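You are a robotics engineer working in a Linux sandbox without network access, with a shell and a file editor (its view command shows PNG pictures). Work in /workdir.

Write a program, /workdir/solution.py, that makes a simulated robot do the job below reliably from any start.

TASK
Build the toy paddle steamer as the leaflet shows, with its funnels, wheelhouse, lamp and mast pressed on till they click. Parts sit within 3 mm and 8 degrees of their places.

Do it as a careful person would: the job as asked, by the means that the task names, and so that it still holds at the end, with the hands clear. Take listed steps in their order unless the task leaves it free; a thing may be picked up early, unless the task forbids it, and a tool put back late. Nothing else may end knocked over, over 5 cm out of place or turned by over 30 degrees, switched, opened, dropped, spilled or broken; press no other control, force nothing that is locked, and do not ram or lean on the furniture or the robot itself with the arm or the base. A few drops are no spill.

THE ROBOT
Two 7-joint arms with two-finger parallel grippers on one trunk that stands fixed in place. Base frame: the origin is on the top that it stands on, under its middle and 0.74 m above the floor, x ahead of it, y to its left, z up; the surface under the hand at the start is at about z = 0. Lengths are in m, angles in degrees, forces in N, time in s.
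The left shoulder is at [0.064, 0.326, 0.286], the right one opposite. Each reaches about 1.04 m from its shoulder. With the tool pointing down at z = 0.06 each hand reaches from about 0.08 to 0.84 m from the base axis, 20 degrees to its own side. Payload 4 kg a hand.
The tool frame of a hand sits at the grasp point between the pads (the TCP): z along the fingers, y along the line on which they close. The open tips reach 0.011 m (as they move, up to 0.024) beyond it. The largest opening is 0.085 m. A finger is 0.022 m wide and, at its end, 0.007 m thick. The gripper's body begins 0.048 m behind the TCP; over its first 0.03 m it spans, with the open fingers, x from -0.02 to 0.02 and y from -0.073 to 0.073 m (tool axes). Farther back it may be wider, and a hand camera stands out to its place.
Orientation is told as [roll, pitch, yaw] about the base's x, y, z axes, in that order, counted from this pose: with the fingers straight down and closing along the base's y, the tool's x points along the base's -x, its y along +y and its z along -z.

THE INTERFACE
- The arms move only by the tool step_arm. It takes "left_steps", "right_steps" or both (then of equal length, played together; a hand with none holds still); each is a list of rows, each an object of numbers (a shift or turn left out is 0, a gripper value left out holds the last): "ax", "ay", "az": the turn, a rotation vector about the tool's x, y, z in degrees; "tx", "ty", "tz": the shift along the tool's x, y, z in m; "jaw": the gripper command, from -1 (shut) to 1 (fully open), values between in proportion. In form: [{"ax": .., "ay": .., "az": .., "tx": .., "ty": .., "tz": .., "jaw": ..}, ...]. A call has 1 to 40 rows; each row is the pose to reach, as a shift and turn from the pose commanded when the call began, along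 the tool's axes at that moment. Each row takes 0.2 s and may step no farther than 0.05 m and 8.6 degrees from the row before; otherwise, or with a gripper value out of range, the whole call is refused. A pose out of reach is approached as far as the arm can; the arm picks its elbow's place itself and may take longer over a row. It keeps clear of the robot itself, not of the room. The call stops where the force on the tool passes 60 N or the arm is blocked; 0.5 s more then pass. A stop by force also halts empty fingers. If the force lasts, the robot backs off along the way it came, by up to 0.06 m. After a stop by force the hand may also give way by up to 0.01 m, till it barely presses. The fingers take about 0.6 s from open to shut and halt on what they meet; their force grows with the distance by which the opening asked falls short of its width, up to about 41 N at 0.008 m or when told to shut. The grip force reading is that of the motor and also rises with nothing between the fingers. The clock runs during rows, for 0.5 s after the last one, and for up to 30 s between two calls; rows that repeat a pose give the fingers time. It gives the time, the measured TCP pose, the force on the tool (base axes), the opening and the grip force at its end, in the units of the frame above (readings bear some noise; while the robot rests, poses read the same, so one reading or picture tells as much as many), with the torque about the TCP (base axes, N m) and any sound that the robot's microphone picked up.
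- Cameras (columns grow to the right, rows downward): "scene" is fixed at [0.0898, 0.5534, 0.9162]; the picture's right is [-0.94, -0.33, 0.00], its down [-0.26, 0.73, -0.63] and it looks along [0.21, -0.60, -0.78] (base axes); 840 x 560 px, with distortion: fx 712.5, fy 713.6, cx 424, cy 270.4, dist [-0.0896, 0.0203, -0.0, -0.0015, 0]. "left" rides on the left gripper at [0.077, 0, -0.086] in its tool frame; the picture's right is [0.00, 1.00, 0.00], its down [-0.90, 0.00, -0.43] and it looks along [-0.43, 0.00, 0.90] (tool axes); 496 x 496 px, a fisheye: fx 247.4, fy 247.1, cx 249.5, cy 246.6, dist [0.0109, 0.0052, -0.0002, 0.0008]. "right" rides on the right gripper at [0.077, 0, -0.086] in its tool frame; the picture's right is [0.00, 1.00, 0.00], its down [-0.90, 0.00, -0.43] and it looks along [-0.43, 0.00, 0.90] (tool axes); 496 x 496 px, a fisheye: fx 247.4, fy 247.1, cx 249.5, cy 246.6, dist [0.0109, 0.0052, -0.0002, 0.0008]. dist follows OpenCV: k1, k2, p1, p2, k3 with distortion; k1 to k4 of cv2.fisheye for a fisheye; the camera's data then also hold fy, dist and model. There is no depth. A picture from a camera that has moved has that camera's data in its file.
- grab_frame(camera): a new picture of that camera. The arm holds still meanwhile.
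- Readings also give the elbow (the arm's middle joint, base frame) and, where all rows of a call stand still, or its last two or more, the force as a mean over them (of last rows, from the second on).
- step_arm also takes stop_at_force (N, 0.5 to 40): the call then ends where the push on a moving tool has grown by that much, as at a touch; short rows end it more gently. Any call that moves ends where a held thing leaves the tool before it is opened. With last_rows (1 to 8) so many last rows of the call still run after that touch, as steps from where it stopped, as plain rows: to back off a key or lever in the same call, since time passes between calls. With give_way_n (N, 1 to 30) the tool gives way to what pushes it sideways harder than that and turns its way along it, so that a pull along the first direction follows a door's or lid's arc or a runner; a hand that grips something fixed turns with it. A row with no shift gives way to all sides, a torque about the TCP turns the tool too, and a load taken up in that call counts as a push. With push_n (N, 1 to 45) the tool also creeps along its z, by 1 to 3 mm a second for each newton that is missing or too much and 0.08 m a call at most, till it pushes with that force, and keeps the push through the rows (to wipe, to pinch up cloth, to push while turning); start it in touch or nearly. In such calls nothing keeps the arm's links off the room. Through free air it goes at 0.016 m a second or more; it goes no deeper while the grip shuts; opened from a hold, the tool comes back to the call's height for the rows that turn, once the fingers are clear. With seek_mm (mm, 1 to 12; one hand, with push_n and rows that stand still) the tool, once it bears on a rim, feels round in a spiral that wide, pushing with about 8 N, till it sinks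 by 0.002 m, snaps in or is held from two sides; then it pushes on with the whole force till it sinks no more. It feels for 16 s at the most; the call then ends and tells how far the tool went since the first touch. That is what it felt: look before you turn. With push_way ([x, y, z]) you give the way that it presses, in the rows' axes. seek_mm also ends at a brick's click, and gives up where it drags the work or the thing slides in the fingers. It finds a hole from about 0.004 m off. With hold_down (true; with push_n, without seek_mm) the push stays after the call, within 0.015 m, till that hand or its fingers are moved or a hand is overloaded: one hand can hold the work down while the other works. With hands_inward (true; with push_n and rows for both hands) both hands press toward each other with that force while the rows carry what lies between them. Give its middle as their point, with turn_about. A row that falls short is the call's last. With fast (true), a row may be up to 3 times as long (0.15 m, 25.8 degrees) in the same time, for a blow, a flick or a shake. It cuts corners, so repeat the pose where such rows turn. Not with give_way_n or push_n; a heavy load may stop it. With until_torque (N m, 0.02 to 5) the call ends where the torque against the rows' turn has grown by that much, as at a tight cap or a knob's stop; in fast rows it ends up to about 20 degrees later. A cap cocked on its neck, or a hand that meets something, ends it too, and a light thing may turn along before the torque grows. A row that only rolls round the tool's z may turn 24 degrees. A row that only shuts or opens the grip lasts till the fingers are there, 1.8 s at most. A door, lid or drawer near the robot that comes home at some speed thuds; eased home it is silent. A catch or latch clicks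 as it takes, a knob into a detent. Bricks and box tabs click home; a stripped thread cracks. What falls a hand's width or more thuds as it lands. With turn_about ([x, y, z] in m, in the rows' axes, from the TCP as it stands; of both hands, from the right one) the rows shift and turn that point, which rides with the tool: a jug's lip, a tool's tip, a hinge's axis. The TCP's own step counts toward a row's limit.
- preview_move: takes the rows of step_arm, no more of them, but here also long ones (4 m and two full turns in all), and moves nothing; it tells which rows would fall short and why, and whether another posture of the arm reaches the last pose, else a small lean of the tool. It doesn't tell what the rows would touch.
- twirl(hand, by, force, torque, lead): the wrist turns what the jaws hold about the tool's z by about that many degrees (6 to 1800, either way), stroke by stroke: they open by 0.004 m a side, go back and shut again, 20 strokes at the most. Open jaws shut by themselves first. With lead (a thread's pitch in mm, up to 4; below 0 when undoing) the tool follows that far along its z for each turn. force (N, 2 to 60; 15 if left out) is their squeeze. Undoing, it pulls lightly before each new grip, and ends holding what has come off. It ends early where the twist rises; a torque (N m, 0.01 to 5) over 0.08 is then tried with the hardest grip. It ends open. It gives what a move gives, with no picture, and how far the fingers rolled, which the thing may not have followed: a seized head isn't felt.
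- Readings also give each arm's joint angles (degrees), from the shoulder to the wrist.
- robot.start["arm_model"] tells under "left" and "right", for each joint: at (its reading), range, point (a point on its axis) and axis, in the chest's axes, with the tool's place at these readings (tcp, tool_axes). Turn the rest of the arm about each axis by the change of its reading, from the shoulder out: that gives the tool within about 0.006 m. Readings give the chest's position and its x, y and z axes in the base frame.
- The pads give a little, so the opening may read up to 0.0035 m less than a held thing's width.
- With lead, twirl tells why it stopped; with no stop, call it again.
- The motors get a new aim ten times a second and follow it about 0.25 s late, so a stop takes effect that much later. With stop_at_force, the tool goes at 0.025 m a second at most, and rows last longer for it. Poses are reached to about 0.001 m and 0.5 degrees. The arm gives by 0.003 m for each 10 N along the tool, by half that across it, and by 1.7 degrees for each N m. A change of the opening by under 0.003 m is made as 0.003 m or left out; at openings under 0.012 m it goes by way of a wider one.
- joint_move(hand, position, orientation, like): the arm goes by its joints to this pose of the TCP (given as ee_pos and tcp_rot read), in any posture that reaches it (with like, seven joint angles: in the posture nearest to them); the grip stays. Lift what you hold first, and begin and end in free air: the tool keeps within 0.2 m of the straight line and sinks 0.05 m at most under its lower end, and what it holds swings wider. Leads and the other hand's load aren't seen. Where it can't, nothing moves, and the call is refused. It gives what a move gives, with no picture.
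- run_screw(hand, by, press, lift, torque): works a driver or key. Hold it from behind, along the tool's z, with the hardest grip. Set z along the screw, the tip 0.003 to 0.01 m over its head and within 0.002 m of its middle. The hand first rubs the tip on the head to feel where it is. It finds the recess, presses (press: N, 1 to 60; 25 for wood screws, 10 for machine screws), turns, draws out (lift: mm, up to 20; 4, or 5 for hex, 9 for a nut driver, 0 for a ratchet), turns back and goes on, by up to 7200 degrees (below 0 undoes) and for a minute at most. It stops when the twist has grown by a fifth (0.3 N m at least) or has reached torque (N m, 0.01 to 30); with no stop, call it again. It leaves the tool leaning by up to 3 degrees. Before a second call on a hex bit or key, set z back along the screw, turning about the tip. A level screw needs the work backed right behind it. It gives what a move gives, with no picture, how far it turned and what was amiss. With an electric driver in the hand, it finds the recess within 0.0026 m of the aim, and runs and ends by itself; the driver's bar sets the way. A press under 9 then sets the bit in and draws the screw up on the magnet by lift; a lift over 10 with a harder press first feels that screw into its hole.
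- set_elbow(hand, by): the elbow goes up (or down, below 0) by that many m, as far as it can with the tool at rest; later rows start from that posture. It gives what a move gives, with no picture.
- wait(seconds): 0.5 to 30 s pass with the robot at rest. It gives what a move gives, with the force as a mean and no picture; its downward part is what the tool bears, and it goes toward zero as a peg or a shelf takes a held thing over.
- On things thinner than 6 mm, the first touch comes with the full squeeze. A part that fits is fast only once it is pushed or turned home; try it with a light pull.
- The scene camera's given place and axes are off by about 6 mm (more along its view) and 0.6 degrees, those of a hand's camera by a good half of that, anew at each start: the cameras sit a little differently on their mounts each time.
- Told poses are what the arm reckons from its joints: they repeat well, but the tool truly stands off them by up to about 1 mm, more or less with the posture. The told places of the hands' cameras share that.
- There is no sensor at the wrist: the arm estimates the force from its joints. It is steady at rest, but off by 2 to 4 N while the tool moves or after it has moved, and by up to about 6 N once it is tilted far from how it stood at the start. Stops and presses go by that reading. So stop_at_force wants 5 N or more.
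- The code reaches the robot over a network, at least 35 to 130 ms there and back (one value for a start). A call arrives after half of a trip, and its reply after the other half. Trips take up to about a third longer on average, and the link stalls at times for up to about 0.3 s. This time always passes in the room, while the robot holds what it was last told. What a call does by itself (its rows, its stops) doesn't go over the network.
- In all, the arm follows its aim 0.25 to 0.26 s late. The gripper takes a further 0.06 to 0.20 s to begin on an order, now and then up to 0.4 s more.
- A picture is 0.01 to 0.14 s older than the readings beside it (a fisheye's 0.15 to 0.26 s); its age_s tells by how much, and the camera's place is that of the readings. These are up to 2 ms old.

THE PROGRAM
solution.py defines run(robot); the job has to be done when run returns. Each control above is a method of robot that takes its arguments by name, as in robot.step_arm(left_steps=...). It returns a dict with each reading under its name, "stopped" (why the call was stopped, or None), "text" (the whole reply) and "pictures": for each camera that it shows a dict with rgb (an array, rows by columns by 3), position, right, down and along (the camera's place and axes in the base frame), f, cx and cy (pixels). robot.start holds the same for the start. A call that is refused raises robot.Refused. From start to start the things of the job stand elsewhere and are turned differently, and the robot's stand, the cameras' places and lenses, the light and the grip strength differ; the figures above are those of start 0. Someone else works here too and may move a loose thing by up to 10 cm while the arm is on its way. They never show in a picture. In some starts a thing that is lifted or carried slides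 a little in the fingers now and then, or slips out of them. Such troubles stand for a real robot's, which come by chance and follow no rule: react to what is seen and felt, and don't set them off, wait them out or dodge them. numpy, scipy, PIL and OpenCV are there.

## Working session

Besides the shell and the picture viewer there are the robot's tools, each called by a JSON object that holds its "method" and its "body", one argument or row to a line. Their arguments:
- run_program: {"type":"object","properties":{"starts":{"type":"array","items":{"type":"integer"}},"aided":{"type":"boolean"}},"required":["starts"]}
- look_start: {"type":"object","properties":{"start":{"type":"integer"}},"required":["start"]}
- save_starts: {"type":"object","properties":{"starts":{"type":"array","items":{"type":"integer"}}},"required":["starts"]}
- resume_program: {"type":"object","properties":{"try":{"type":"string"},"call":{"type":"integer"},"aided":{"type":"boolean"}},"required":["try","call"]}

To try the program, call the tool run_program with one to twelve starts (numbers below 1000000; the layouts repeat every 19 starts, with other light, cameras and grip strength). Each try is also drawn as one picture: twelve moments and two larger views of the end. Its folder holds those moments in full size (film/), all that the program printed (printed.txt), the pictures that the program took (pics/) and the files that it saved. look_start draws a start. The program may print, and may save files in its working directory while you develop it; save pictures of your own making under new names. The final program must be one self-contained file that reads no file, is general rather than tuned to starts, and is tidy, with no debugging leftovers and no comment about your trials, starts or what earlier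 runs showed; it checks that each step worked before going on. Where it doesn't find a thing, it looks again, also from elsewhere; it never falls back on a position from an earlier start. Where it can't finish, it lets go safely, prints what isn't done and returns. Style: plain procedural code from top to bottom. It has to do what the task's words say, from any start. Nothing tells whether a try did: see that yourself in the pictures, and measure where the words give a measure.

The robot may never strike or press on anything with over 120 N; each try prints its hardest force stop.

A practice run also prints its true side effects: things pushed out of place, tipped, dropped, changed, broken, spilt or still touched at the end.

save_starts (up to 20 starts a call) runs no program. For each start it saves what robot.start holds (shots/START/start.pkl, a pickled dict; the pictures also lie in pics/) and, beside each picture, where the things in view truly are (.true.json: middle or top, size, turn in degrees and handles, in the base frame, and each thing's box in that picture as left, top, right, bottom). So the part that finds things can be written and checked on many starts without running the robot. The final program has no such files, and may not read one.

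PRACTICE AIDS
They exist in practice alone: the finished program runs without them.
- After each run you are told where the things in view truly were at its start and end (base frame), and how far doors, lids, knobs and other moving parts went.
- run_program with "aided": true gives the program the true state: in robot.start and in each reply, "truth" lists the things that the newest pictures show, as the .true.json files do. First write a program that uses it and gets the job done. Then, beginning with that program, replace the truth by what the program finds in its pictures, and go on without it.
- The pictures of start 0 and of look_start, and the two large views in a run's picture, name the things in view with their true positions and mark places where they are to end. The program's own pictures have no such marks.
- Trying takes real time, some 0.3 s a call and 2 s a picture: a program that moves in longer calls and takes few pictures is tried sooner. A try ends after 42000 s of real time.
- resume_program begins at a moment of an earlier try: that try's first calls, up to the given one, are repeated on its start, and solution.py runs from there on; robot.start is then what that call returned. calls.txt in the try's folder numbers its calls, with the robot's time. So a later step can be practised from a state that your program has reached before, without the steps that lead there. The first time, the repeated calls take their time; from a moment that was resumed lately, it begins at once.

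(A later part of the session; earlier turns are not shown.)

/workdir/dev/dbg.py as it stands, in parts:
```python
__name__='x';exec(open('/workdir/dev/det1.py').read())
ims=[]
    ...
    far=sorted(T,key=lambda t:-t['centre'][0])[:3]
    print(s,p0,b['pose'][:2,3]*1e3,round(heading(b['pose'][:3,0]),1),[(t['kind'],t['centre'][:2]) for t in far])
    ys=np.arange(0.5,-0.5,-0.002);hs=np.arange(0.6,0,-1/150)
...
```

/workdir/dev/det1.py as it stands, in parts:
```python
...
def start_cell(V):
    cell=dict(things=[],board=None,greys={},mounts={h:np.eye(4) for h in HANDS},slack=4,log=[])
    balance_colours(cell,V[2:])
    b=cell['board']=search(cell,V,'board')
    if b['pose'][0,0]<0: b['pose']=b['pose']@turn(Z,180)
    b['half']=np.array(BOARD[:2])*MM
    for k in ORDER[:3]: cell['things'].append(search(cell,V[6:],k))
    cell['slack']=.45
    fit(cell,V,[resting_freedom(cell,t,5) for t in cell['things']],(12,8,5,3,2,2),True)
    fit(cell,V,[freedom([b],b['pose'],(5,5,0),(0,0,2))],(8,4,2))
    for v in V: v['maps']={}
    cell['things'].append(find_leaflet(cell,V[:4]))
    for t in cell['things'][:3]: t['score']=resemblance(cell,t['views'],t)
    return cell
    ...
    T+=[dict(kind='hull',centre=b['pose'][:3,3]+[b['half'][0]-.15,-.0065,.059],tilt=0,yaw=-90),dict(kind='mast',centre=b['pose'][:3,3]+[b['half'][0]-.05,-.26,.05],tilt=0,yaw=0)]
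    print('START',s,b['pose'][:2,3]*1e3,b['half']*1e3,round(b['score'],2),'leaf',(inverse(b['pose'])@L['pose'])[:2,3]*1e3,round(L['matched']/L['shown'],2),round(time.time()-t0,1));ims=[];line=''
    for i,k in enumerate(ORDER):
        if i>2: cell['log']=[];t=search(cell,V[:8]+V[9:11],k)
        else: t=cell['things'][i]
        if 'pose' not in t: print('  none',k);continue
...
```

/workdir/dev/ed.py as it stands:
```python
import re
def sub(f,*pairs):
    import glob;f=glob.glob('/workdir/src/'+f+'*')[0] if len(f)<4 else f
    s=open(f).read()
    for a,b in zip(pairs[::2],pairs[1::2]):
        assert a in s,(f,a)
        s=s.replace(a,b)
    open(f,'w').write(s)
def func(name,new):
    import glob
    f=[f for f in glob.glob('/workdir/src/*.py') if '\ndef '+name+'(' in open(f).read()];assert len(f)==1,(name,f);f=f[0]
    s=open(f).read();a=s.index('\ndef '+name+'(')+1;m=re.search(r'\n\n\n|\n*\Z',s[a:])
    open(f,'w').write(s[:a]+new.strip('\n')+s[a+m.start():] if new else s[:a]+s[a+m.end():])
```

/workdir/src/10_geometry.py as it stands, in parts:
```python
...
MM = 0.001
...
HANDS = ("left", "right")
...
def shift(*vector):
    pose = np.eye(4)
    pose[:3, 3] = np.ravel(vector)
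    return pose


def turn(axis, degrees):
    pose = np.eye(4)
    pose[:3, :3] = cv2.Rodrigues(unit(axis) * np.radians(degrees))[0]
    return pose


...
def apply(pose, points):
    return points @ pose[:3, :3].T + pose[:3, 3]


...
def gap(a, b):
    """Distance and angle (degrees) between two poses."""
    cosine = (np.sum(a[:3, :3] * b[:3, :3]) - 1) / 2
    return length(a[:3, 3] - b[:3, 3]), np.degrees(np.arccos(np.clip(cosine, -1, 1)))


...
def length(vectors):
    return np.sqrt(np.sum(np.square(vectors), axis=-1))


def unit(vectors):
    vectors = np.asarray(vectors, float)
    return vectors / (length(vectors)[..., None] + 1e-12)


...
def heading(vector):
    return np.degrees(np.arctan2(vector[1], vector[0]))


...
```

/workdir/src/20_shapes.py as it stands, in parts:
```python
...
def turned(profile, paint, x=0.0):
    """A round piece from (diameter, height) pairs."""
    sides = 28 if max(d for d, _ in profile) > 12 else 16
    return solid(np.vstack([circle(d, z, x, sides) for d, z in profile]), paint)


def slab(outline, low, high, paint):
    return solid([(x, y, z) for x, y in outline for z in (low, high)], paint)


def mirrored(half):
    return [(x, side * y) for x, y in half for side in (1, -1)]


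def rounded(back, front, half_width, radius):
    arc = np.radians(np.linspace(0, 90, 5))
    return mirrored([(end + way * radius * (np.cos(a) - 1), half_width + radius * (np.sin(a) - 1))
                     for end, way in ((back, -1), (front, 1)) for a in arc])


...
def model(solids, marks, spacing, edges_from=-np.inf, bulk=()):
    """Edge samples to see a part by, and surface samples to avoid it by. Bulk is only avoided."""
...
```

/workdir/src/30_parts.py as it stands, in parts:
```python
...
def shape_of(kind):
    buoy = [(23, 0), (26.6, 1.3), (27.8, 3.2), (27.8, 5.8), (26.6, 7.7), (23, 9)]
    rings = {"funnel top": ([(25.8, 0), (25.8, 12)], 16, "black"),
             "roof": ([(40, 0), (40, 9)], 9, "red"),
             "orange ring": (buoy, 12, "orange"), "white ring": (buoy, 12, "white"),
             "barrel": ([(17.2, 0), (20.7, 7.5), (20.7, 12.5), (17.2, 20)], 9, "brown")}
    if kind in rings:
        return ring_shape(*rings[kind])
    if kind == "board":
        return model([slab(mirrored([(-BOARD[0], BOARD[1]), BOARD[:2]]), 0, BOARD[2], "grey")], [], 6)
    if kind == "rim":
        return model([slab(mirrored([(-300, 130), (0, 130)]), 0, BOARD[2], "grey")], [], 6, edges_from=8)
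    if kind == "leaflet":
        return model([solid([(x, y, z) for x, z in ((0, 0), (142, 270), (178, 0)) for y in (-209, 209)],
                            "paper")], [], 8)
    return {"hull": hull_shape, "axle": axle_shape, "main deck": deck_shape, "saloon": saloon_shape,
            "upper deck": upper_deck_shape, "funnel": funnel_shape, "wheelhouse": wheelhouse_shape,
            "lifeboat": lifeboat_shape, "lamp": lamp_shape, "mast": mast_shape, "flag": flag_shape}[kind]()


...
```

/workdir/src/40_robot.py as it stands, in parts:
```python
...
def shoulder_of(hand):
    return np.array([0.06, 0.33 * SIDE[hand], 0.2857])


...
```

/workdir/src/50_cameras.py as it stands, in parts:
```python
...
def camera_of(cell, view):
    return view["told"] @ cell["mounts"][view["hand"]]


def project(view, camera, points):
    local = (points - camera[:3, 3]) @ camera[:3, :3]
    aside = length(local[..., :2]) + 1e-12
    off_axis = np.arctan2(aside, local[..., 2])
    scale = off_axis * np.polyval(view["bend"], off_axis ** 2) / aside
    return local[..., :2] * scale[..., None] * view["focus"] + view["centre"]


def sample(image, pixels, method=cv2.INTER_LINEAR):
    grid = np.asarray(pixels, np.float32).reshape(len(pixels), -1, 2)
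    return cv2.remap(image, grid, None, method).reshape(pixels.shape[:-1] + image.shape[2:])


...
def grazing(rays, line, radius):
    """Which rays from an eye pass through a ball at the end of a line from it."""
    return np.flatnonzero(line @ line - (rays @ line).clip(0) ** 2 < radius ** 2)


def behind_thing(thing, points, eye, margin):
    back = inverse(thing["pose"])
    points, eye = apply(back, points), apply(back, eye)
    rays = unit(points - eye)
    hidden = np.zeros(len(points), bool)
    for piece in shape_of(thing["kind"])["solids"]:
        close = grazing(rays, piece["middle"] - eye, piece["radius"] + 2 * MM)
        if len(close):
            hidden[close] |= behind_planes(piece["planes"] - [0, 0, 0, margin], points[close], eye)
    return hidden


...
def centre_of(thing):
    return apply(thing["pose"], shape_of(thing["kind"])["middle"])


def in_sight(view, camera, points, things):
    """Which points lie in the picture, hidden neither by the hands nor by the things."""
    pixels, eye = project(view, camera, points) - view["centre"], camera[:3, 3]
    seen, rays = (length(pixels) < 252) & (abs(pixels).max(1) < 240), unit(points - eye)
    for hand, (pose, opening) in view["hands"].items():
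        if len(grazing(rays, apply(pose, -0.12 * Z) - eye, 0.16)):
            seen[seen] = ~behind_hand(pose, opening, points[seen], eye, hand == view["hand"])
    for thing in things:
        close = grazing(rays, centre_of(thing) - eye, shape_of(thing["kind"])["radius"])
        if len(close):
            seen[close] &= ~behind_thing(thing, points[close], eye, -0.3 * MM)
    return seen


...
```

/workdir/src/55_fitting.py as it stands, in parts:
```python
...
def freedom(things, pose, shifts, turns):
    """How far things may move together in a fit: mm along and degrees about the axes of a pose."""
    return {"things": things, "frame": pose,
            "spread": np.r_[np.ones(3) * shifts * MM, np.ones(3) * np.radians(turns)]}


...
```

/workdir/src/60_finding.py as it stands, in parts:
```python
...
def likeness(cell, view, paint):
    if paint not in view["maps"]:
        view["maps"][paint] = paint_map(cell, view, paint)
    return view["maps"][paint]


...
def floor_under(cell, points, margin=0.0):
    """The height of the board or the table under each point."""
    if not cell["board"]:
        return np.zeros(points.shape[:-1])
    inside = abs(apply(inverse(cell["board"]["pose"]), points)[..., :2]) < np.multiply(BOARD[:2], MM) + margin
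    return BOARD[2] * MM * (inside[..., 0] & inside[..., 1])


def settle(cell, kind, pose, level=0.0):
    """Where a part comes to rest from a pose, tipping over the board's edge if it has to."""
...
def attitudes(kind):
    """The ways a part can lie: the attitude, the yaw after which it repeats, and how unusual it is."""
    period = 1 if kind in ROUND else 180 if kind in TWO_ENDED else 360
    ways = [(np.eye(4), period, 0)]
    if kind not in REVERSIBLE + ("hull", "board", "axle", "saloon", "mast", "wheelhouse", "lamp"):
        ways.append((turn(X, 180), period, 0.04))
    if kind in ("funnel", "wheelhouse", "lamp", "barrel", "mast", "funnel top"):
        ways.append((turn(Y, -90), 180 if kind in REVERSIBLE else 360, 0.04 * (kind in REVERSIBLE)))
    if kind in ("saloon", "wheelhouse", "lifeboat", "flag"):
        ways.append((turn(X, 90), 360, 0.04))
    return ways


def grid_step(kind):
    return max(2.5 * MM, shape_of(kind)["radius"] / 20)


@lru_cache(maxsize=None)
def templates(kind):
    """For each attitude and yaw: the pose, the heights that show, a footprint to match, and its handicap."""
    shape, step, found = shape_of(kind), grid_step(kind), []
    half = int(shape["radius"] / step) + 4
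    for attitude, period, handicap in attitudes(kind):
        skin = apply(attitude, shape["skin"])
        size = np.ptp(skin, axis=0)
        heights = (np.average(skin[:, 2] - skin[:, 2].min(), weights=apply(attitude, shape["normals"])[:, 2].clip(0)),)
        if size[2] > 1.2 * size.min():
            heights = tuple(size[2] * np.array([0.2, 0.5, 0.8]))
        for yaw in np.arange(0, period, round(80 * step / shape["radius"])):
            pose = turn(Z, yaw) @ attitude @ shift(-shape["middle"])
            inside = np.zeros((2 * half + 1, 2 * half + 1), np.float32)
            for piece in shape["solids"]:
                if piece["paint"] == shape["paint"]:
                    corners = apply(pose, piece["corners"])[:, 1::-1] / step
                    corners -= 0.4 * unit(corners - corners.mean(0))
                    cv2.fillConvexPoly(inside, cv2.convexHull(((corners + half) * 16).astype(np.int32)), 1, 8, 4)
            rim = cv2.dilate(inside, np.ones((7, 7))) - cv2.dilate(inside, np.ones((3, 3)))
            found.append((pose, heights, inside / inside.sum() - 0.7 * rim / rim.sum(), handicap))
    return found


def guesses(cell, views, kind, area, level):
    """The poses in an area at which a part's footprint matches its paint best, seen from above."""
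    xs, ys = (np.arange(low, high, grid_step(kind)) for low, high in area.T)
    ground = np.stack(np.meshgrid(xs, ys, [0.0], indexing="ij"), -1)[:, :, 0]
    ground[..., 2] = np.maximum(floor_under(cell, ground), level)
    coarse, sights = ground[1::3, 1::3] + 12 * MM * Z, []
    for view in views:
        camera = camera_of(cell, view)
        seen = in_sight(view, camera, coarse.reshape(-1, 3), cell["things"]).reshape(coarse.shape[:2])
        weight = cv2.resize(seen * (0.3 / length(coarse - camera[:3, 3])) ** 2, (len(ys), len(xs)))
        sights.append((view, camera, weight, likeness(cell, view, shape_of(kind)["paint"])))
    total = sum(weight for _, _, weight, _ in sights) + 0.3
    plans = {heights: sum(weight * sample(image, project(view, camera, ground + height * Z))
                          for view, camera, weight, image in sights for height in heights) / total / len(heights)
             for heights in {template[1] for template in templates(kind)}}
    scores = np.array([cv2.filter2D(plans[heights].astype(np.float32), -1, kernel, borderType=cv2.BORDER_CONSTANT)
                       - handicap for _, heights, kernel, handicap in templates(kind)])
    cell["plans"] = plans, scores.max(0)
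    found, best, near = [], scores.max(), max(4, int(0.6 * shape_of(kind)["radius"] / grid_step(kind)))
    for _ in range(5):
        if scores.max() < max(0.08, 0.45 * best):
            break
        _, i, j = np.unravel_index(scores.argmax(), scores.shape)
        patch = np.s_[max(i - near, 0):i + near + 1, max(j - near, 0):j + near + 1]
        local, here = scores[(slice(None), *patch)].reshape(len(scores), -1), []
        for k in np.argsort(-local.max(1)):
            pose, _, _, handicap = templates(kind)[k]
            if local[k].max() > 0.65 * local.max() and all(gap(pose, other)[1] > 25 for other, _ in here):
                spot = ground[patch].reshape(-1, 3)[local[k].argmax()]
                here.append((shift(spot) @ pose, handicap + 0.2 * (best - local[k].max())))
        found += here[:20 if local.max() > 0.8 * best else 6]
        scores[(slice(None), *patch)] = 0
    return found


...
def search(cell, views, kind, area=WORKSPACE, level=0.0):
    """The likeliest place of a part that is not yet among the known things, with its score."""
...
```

View /workdir/pics/a.png

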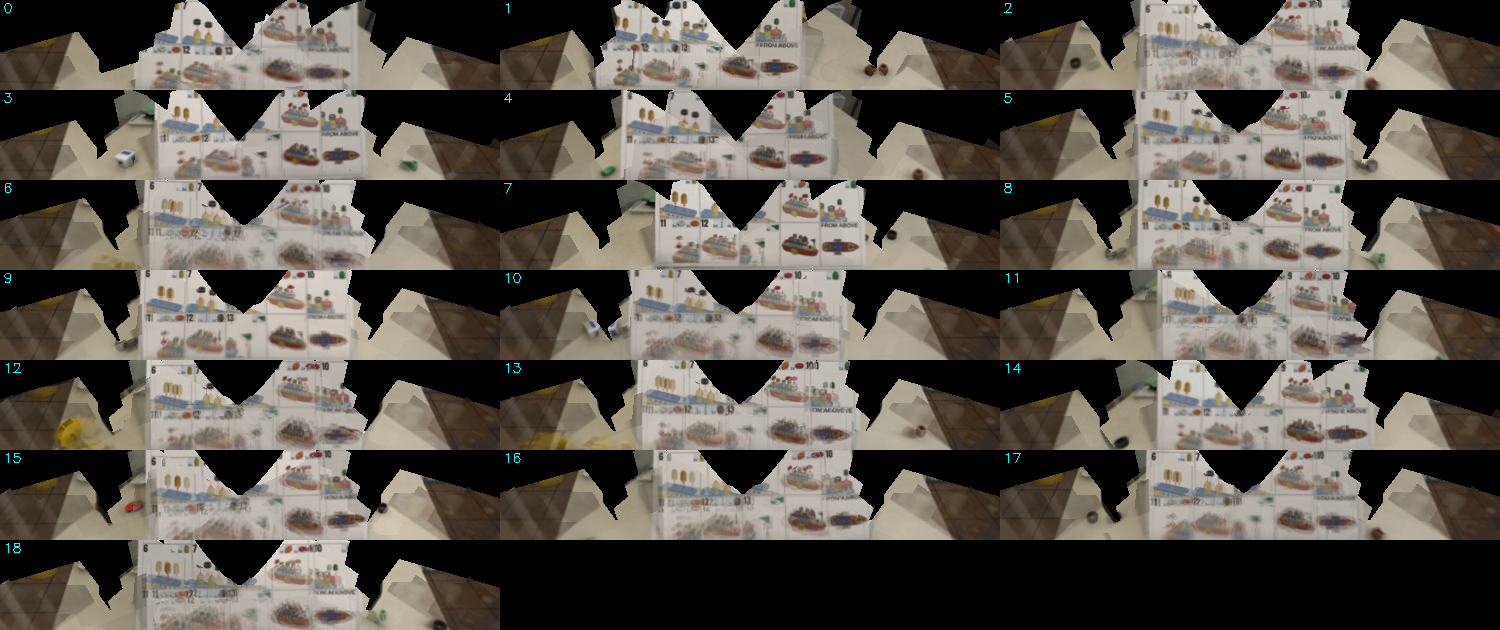

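```bash
cd /workdir; cat > /tmp/e.py <<'E'
exec(open('/workdir/dev/ed.py').read())
func('find_leaflet','''
def find_board(cell, views):
    board = {"kind": "board", "pose": settle(cell, "board", guesses(cell, views, "board", WORKSPACE, 0.0)[0][0])}
    board["pose"] = board["pose"] @ turn(Z, 180 * (board["pose"][0, 0] < 0))
    fit(cell, views, [freedom([board], board["pose"], (15, 15, 0), (0, 0, 4))], (16, 10, 6, 3, 2))
    return board


def find_leaflet(cell, views):
    """The leaflet is the stretch of paper white that leans back behind the board's far side."""
    foot = cell["board"]["pose"] @ shift((BOARD[0] + 35) * MM, 0, 0)
    ys, shares = np.meshgrid(np.arange(-0.5, 0.5, 2 * MM), np.linspace(0.03, 0.4, 25))
    face = apply(foot, np.stack([0.142 * shares, ys, 0.27 * shares], -1))
    votes = 0
    for view in views:
        camera = camera_of(cell, view)
        seen = in_sight(view, camera, face.reshape(-1, 3), cell["things"]).reshape(ys.shape)
        votes += (seen * (sample(likeness(cell, view, "white"), project(view, camera, face)) - 0.4)).sum(0)
    leaflet = {"kind": "leaflet", "pose": foot @ shift(0, ys[0, np.convolve(votes, np.ones(209), "same").argmax()], 0)}
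    fit(cell, views, [freedom([leaflet], leaflet["pose"], (3, 3, 0), (0, 0, 0.3))], (4, 3, 2))
    return dict(leaflet, halo=5 * MM)
''')
func('templates','''
def templates(kind):
    """For each attitude: the heights that show, its handicap, and a pose and a footprint for each yaw."""
    shape, step, found = shape_of(kind), grid_step(kind), []
    half = int(shape["radius"] / step) + 4
    for attitude, period, handicap in attitudes(kind):
        skin = apply(attitude, shape["skin"])
        size = np.ptp(skin, axis=0)
        heights = [np.average(skin[:, 2] - skin[:, 2].min(), weights=apply(attitude, shape["normals"])[:, 2].clip(0))]
        if size[2] > 1.2 * size.min():
            heights = size[2] * np.array([0.2, 0.5, 0.8])
        poses = [turn(Z, yaw) @ attitude @ shift(-shape["middle"])
                 for yaw in np.arange(0, period, round(80 * step / shape["radius"]))]
        footprints = []
        for pose in poses:
            inside = np.zeros((2 * half + 1, 2 * half + 1), np.float32)
            for piece in shape["solids"]:
                if piece["paint"] == shape["paint"]:
                    corners = apply(pose, piece["corners"])[:, 1::-1] / step
                    corners -= 0.4 * unit(corners - corners.mean(0))
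                    cv2.fillConvexPoly(inside, cv2.convexHull(((corners + half) * 16).astype(np.int32)), 1, 8, 4)
            rim = cv2.dilate(inside, np.ones((7, 7))) - cv2.dilate(inside, np.ones((3, 3)))
            footprints.append(inside / inside.sum() - 0.7 * rim / rim.sum())
        found.append((heights, handicap, poses, footprints))
    return found
''')
func('guesses','''
def guesses(cell, views, kind, area, level):
    """The poses in an area at which a part's footprint matches its paint best, each with a handicap."""
    xs, ys = (np.arange(low, high, grid_step(kind)) for low, high in area.T)
    ground = np.stack(np.meshgrid(xs, ys, [0.0], indexing="ij"), -1)[:, :, 0]
    ground[..., 2] = np.maximum(floor_under(cell, ground), level)
    coarse, sights = ground[1::3, 1::3] + 12 * MM * Z, []
    for view in views:
        camera = camera_of(cell, view)
        seen = in_sight(view, camera, coarse.reshape(-1, 3), cell["things"]).reshape(coarse.shape[:2])
        weight = cv2.resize(seen * (0.3 / length(coarse - camera[:3, 3])) ** 2, (len(ys), len(xs)))
        sights.append((view, camera, weight, likeness(cell, view, shape_of(kind)["paint"])))
    total = sum(weight for _, _, weight, _ in sights) + 0.3
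    found, near = [], max(4, int(0.6 * shape_of(kind)["radius"] / grid_step(kind)))
    for heights, handicap, poses, footprints in templates(kind):
        plan = sum(weight * sample(image, project(view, camera, ground + height * Z))
                   for view, camera, weight, image in sights for height in heights) / total / len(heights)
        scores = np.array([cv2.filter2D(plan.astype(np.float32), -1, footprint, borderType=cv2.BORDER_CONSTANT)
                           for footprint in footprints])
        best = scores.max()
        for _ in range(2 if handicap else 5):
            if scores.max() < max(0.08, 0.45 * best):
                break
            _, i, j = np.unravel_index(scores.argmax(), scores.shape)
            patch = np.s_[max(i - near, 0):i + near + 1, max(j - near, 0):j + near + 1]
            local, here = scores[(slice(None), *patch)].reshape(len(scores), -1), []
            for k in np.argsort(-local.max(1)):
                if local[k].max() > 0.65 * local.max() and all(gap(poses[k], other)[1] > 25 for other, _ in here):
                    spot = ground[patch].reshape(-1, 3)[local[k].argmax()]
                    here.append((shift(spot) @ poses[k], handicap + 0.2 * (0.5 - local[k].max())))
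            found += here[:20 if local.max() > 0.8 * best else 6]
            scores[(slice(None), *patch)] = 0
    return found
''')
sub('60','ways.append((turn(X, 180), period, 0.04))','ways.append((turn(X, 180), period, 0.08))','0.04 * (kind in REVERSIBLE)))','0.08 * (kind in ("funnel top", "mast"))))','ways.append((turn(X, 90), 360, 0.04))','ways.append((turn(X, 90), 360, 0.08))')
sub('50','''        close = grazing(rays, centre_of(thing) - eye, shape_of(thing["kind"])["radius"])
        if len(close):
            seen[close] &= ~behind_thing(thing, points[close], eye, -0.3 * MM)''','''        margin = thing.get("halo", -0.3 * MM)
        close = grazing(rays, centre_of(thing) - eye, shape_of(thing["kind"])["radius"] + margin)
        if len(close):
            seen[close] &= ~behind_thing(thing, points[close], eye, margin)''','piece["radius"] + 2 * MM)','piece["radius"] + 2 * MM + margin)')
sub('30','''    if kind == "rim":
        return model([slab(mirrored([(-300, 130), (0, 130)]), 0, BOARD[2], "grey")], [], 6, edges_from=8)
''','''    if kind == "arm base":
        return model([turned([(94, 0), (94, 340)], "white")], [], 6)
    if kind == "trunk":
        return model([turned([(104, 0), (104, 90)], "grey"), slab(rounded(-150, 70, 50, 20), 85, 125, "black")], [], 6)
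''')
sub('/workdir/dev/det1.py',"things=[],board","things=[dict(kind='arm base',pose=shift(shoulder_of(h)*[1,1,0]),halo=8*MM) for h in HANDS]+[dict(kind='trunk',pose=np.eye(4),halo=8*MM)],board",
"""    b=cell['board']=search(cell,V,'board')
    if b['pose'][0,0]<0: b['pose']=b['pose']@turn(Z,180)
""","    b=cell['board']=find_board(cell,V)\n","for t in cell['things']],(12","for t in cell['things'][3:]],(12","find_leaflet(cell,V[:4])","find_leaflet(cell,V)","cell['things'][:3]","cell['things'][3:6]","t=cell['things'][i]","t=cell['things'][i+3]","round(b['score'],2),","round(heading(b['pose'][:3,0]),1),","(5,5,0),(0,0,2))],(8,4,2)","(15,15,0),(0,0,3))],(16,8,4,2)")
E
python /tmp/e.py; export OMP_NUM_THREADS=1; (python dev/det1.py 0 2 4 6 8 10 12 14 16 18 > /tmp/a.txt 2>&1 & python dev/det1.py 1 3 5 7 9 11 13 15 17 > /tmp/b.txt 2>&1; wait); cat /tmp/a.txt /tmp/b.txt
```

```text
START 0 [363.18 -20.19] [150. 360.] 2.0 leaf [183.32  -1.97] 0.22 5.5
  BAD hull [ 7.8  0.  -0. ] 1.03 [0.98 0.99 0.06] [(np.float64(1.07), array([ 0.,  0., -0.]))]
  BAD mast [8.2 0.  0. ] 0.53 [0.49 0.57 0.17] [(np.float64(0.53), array([8., 0., 0.]))]
  hull 103/27 main 107/58 salo 100/40 uppe 117/53 axle 63/28 funn 116/61 funn 96/61 life 133/48 oran 107/0 whee 117/49 whit 100/22 roof 110/0 lamp 97/59 flag 84/62 barr 103/28 funn 96/33 funn 96/33 mast 53/43  32
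START 2 [304.71 -19.89] [150. 360.] 0.0 leaf [184.01  -1.36] 0.27 5.7
  BAD main deck [ 21.9 179.9   0.1] 0.81 [0.61 0.96 0.  ] [(np.float64(0.91), array([0., 0., 0.]))]
  BAD saloon [344.4  19.8  76.4] 0.41 [0.26 0.48 0.02] [(np.float64(0.91), array([0., 0., 0.]))]
  BAD lamp [ 0.9  0.  66.1] 0.84 [0.58 0.93 0.  ] [(np.float64(0.57), array([  3.,  -0., -26.]))]
  hull 91/26 main 81/81 salo 41/56 uppe 111/41 axle 60/32 funn 102/55 funn 93/61 life 129/46 oran 104/0 whee 114/36 whit 103/16 roof 108/0 lamp 84/68 flag 99/73 barr 103/25 funn 85/5 funn 85/5 mast 74/36  31
START 4 [354.75 -20.68] [150. 360.] 0.0 leaf [182.45  34.42] 0.43 5.0
  hull 104/36 main 82/62 salo 82/52 uppe 123/68 axle 64/50 funn 113/55 funn 101/55 life 135/46 oran 105/44 whee 126/43 whit 100/21 roof 109/0 lamp 104/73 flag 109/67 barr 110/8 funn 101/27 funn 103/27 mast 81/50  29
START 6 [305.3  -19.26] [150. 360.] 0.0 leaf [184.34 -10.03] 0.24 5.0
  BAD wheelhouse [ 17.8 -97.    0. ] 0.66 [0.47 0.72 0.06] [(np.float64(0.53), array([7., 4., 0.]))]
  BAD lamp [  0.6  -0.  -84. ] 0.99 [0.79 0.94 0.  ] [(np.float64(0.57), array([ 4.,  0., -2.]))]
  hull 96/24 main 72/66 salo 93/52 uppe 119/61 axle 64/32 funn 107/57 funn 91/63 life 116/50 oran 106/0 whee 66/41 whit 99/32 roof 112/0 lamp 99/65 flag 80/59 barr 95/24 funn 104/8 funn 103/8 mast 59/23  32
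START 8 [305.21 -20.18] [150. 360.] -0.0 leaf [187.72  12.02] 0.62 5.4
  BAD lamp [ 0.5  0.  91.2] 0.96 [0.75 0.92 0.  ] [(np.float64(0.61), array([ 5., -0.,  0.]))]
  BAD mast [238.5  94.1   0. ] 0.38 [0.31 0.64 0.15] [(np.float64(0.0), array([156.,   0.,   0.]))]
  hull 86/34 main 77/44 salo 109/47 uppe 116/62 axle 64/47 funn 106/70 funn 98/70 life 120/45 oran 99/0 whee 110/47 whit 100/19 roof 109/0 lamp 96/76 flag 90/72 barr 110/34 funn 92/23 funn 83/23 mast 38/38  29
START 10 [305.48 -19.93] [150. 360.] -0.0 leaf [183.45  15.83] 0.23 5.1
  BAD lamp [ 0.4 -0.  28.5] 1.04 [0.86 0.9  0.  ] [(np.float64(0.84), array([ 1., -0.,  1.]))]
  BAD funnel top [ 0.4 21.7  0. ] 0.93 [0.77 0.86 0.06] [(np.float64(0.93), array([ 0., 22.,  0.]))]
  hull 98/23 main 89/46 salo 86/40 uppe 128/50 axle 64/27 funn 104/48 funn 103/48 life 123/43 oran 100/0 whee 97/35 whit 102/12 roof 99/0 lamp 104/68 flag 106/69 barr 117/29 funn 95/3 funn 93/33 mast 78/33  30
START 12 [304.92 -19.87] [150. 360.] 0.0 leaf [184.45 -17.57] 0.26 5.4
  BAD lamp [ 1.  -0.8 17.7] 1.07 [0.91 0.9  0.  ] [(np.float64(1.06), array([ 1., -1., 15.]))]
  hull 102/32 main 72/44 salo 102/27 uppe 124/64 axle 63/23 funn 107/65 funn 106/65 life 134/46 oran 107/0 whee 103/67 whit 100/18 roof 117/0 lamp 107/73 flag 105/69 barr 119/31 funn 93/7 funn 89/31 mast 77/46  31
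START 14 [354.97 -19.47] [150. 360.] -0.1 leaf [184.07 -23.26] 0.32 5.1
  BAD lamp [ 0.2 -1.  12.8] 0.9 [0.67 0.91 0.  ] [(np.float64(0.89), array([ 0.,  0., 11.]))]
  BAD barrel [ 5. 29.  0.] 0.86 [0.74 0.87 0.1 ] [(np.float64(0.86), array([ 5., 29.,  0.]))]
  hull 81/23 main 89/57 salo 90/56 uppe 127/65 axle 66/23 funn 102/60 funn 97/60 life 136/47 oran 106/0 whee 112/37 whit 102/14 roof 107/0 lamp 90/77 flag 101/73 barr 86/5 funn 94/18 funn 94/18 mast 74/43  31
START 16 [304.91 -19.38] [150. 360.] 0.1 leaf [183.96 -29.  ] 0.2 5.5
  hull 107/35 main 94/48 salo 101/37 uppe 124/60 axle 62/29 funn 108/43 funn 107/43 life 124/45 oran 106/0 whee 108/53 whit 100/30 roof 113/0 lamp 102/73 flag 99/67 barr 113/22 funn 89/6 funn 89/6 mast 72/33  33
START 18 [304.55 -20.02] [150. 360.] 0.0 leaf [184.19  -3.14] 0.34 6.9
  BAD axle [3.5 4.5 1.2] 0.66 [0.51 0.9  0.19] [(np.float64(0.66), array([3., 5., 1.]))]
  BAD lamp [ 0.6 -0.  89.9] 1.01 [0.83 0.91 0.  ] [(np.float64(0.6), array([2., 0., 0.]))]
  hull 102/43 main 69/68 salo 95/33 uppe 117/44 axle 66/42 funn 117/58 funn 106/58 life 136/47 oran 108/42 whee 120/24 whit 98/25 roof 111/0 lamp 101/77 flag 96/77 barr 75/15 funn 92/8 funn 90/23 mast 74/33  33
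START 1 [355.38 -19.48] [150. 360.] 0.0 leaf [181.92  90.37] 0.44 5.5
  BAD lamp [  1.    0.  -89.8] 1.02 [0.84 0.89 0.  ] [(np.float64(0.6), array([ 2.,  0., -4.]))]
  BAD flag [ 1.7  5.3 -1.4] 0.94 [0.8  0.84 0.01] [(np.float64(0.94), array([ 2.,  5., -1.]))]
  hull 92/39 main 73/69 salo 75/41 uppe 122/60 axle 62/29 funn 123/48 funn 107/48 life 138/43 oran 103/47 whee 111/35 whit 101/20 roof 109/0 lamp 102/82 flag 94/83 barr 117/21 funn 112/15 funn 112/15 mast 81/59  31
START 3 [355.35 -20.44] [150. 360.] -0.0 leaf [184.07 -29.8 ] 0.43 5.3
  BAD axle [ 2.7  3.6 -2.6] 0.77 [0.62 0.83 0.18] [(np.float64(0.77), array([ 3.,  4., -3.]))]
  BAD lamp [ 1.1 -0.8 -8.2] 1.02 [0.86 0.89 0.  ] [(np.float64(1.0), array([ 1., -2., -6.]))]
  hull 104/35 main 106/75 salo 86/51 uppe 118/60 axle 77/26 funn 107/56 funn 101/56 life 138/46 oran 110/47 whee 102/18 whit 102/19 roof 117/0 lamp 102/74 flag 102/66 barr 120/35 funn 107/19 funn 107/19 mast 78/65  30
START 5 [305.39 -20.17] [150. 360.] -0.1 leaf [185.55  13.43] 0.25 5.1
  BAD wheelhouse [  9.3 -82.9   0. ] 0.61 [0.36 0.85 0.09] [(np.float64(0.55), array([ 2., -4.,  0.]))]
  hull 91/24 main 72/58 salo 90/48 uppe 115/56 axle 64/26 funn 101/46 funn 100/55 life 135/45 oran 105/0 whee 61/25 whit 102/16 roof 102/0 lamp 90/62 flag 88/61 barr 120/27 funn 91/7 funn 91/7 mast 72/46  30
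START 7 [354.91 -19.53] [150. 360.] 0.0 leaf [186.64 -19.45] 0.68 4.9
  BAD wheelhouse [ 0.9 -0.5 13.1] 0.84 [0.87 0.73 0.11] [(np.float64(0.1), array([12.,  0.,  1.]))]
  BAD lamp [ 0.6 -1.  89.2] 1.0 [0.81 0.93 0.  ] [(np.float64(0.65), array([ 3.,  9., -1.]))]
  hull 81/33 main 86/54 salo 91/54 uppe 127/61 axle 59/23 funn 104/45 funn 101/51 life 133/40 oran 108/0 whee 84/40 whit 99/23 roof 109/0 lamp 100/70 flag 90/66 barr 125/33 funn 94/21 funn 95/21 mast 82/57  30
START 9 [304.61 -20.2 ] [150. 360.] 0.0 leaf [183.48  13.52] 0.53 4.8
  hull 103/47 main 70/69 salo 98/55 uppe 120/60 axle 64/26 funn 98/36 funn 97/62 life 121/40 oran 107/0 whee 128/51 whit 98/0 roof 112/0 lamp 100/69 flag 94/66 barr 116/23 funn 98/6 funn 99/6 mast 61/38  29
START 11 [304.61 -19.93] [150. 360.] 0.0 leaf [183.64 -38.24] 0.35 5.5
  BAD axle [3.7 5.6 3.1] 0.67 [0.51 0.9  0.2 ] [(np.float64(0.67), array([4., 6., 3.]))]
  BAD lamp [  1.5  -0.  -38.7] 0.93 [0.7  0.91 0.  ] [(np.float64(0.86), array([  2.,  -0., -29.]))]
  BAD barrel [ 2.5 24.   0. ] 0.84 [0.65 0.84 0.  ] [(np.float64(0.84), array([ 2., 24.,  0.]))]
  BAD funnel top [0.5 5.5 0. ] 0.95 [0.77 0.88 0.03] [(np.float64(0.95), array([0., 6., 0.]))]
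  BAD funnel top [ 3.  19.9  0. ] 0.7 [0.46 0.84 0.09] [(np.float64(0.7), array([ 3., 20.,  0.]))]
  hull 82/23 main 94/56 salo 55/26 uppe 126/68 axle 67/46 funn 100/42 funn 97/54 life 122/42 oran 111/0 whee 124/43 whit 94/15 roof 109/0 lamp 93/72 flag 99/67 barr 84/12 funn 95/18 funn 70/24 mast 82/48  30
START 13 [305.31 -19.21] [150. 360.] 0.0 leaf [184.87  -5.35] 0.3 5.2
  hull 96/31 main 101/66 salo 99/51 uppe 121/58 axle 68/27 funn 108/73 funn 100/73 life 129/47 oran 106/45 whee 120/46 whit 98/21 roof 109/0 lamp 102/72 flag 107/73 barr 118/23 funn 106/8 funn 109/8 mast 80/28  30
START 15 [304.43 -19.09] [150. 360.] 0.1 leaf [183.63 -23.88] 0.3 5.4
  BAD mast [349.7 100.3   0. ] 0.86 [0.81 0.78 0.  ] [(np.float64(0.76), array([1., 0., 0.]))]
  hull 85/36 main 88/59 salo 86/41 uppe 124/61 axle 68/40 funn 107/54 funn 105/54 life 126/43 oran 99/0 whee 114/45 whit 103/14 roof 109/0 lamp 94/67 flag 97/80 barr 119/8 funn 95/5 funn 91/5 mast 86/86  30
START 17 [305.95 -20.25] [150. 360.] 0.1 leaf [184.69  -3.07] 0.27 5.4
  BAD axle [3.1 4.1 1.7] 0.71 [0.56 0.9  0.16] [(np.float64(0.65), array([2., 4., 2.]))]
  hull 98/19 main 74/43 salo 108/41 uppe 128/61 axle 71/32 funn 111/63 funn 106/63 life 116/42 oran 98/0 whee 116/48 whit 95/22 roof 111/0 lamp 109/76 flag 98/69 barr 106/30 funn 98/19 funn 98/19 mast 67/27  36
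```

```bash
cd /workdir; cat > /tmp/e.py <<'E'
import cv2,numpy as np
cols=[]
for s in (1,2,5,6,7,8,10,11,14,15,18):
    im=cv2.imread(f'pics/det{s}.png');c=lambda i:im[i//10*200:i//10*200+200,i%10*200:i%10*200+200]
    cols.append(cv2.resize(np.vstack([c(i) for i in (9,12,14,16,17)]),None,fx=.85,fy=.85))
cv2.imwrite('pics/a.png',np.hstack(cols))
E
python /tmp/e.py
```

```text
(no output)
```

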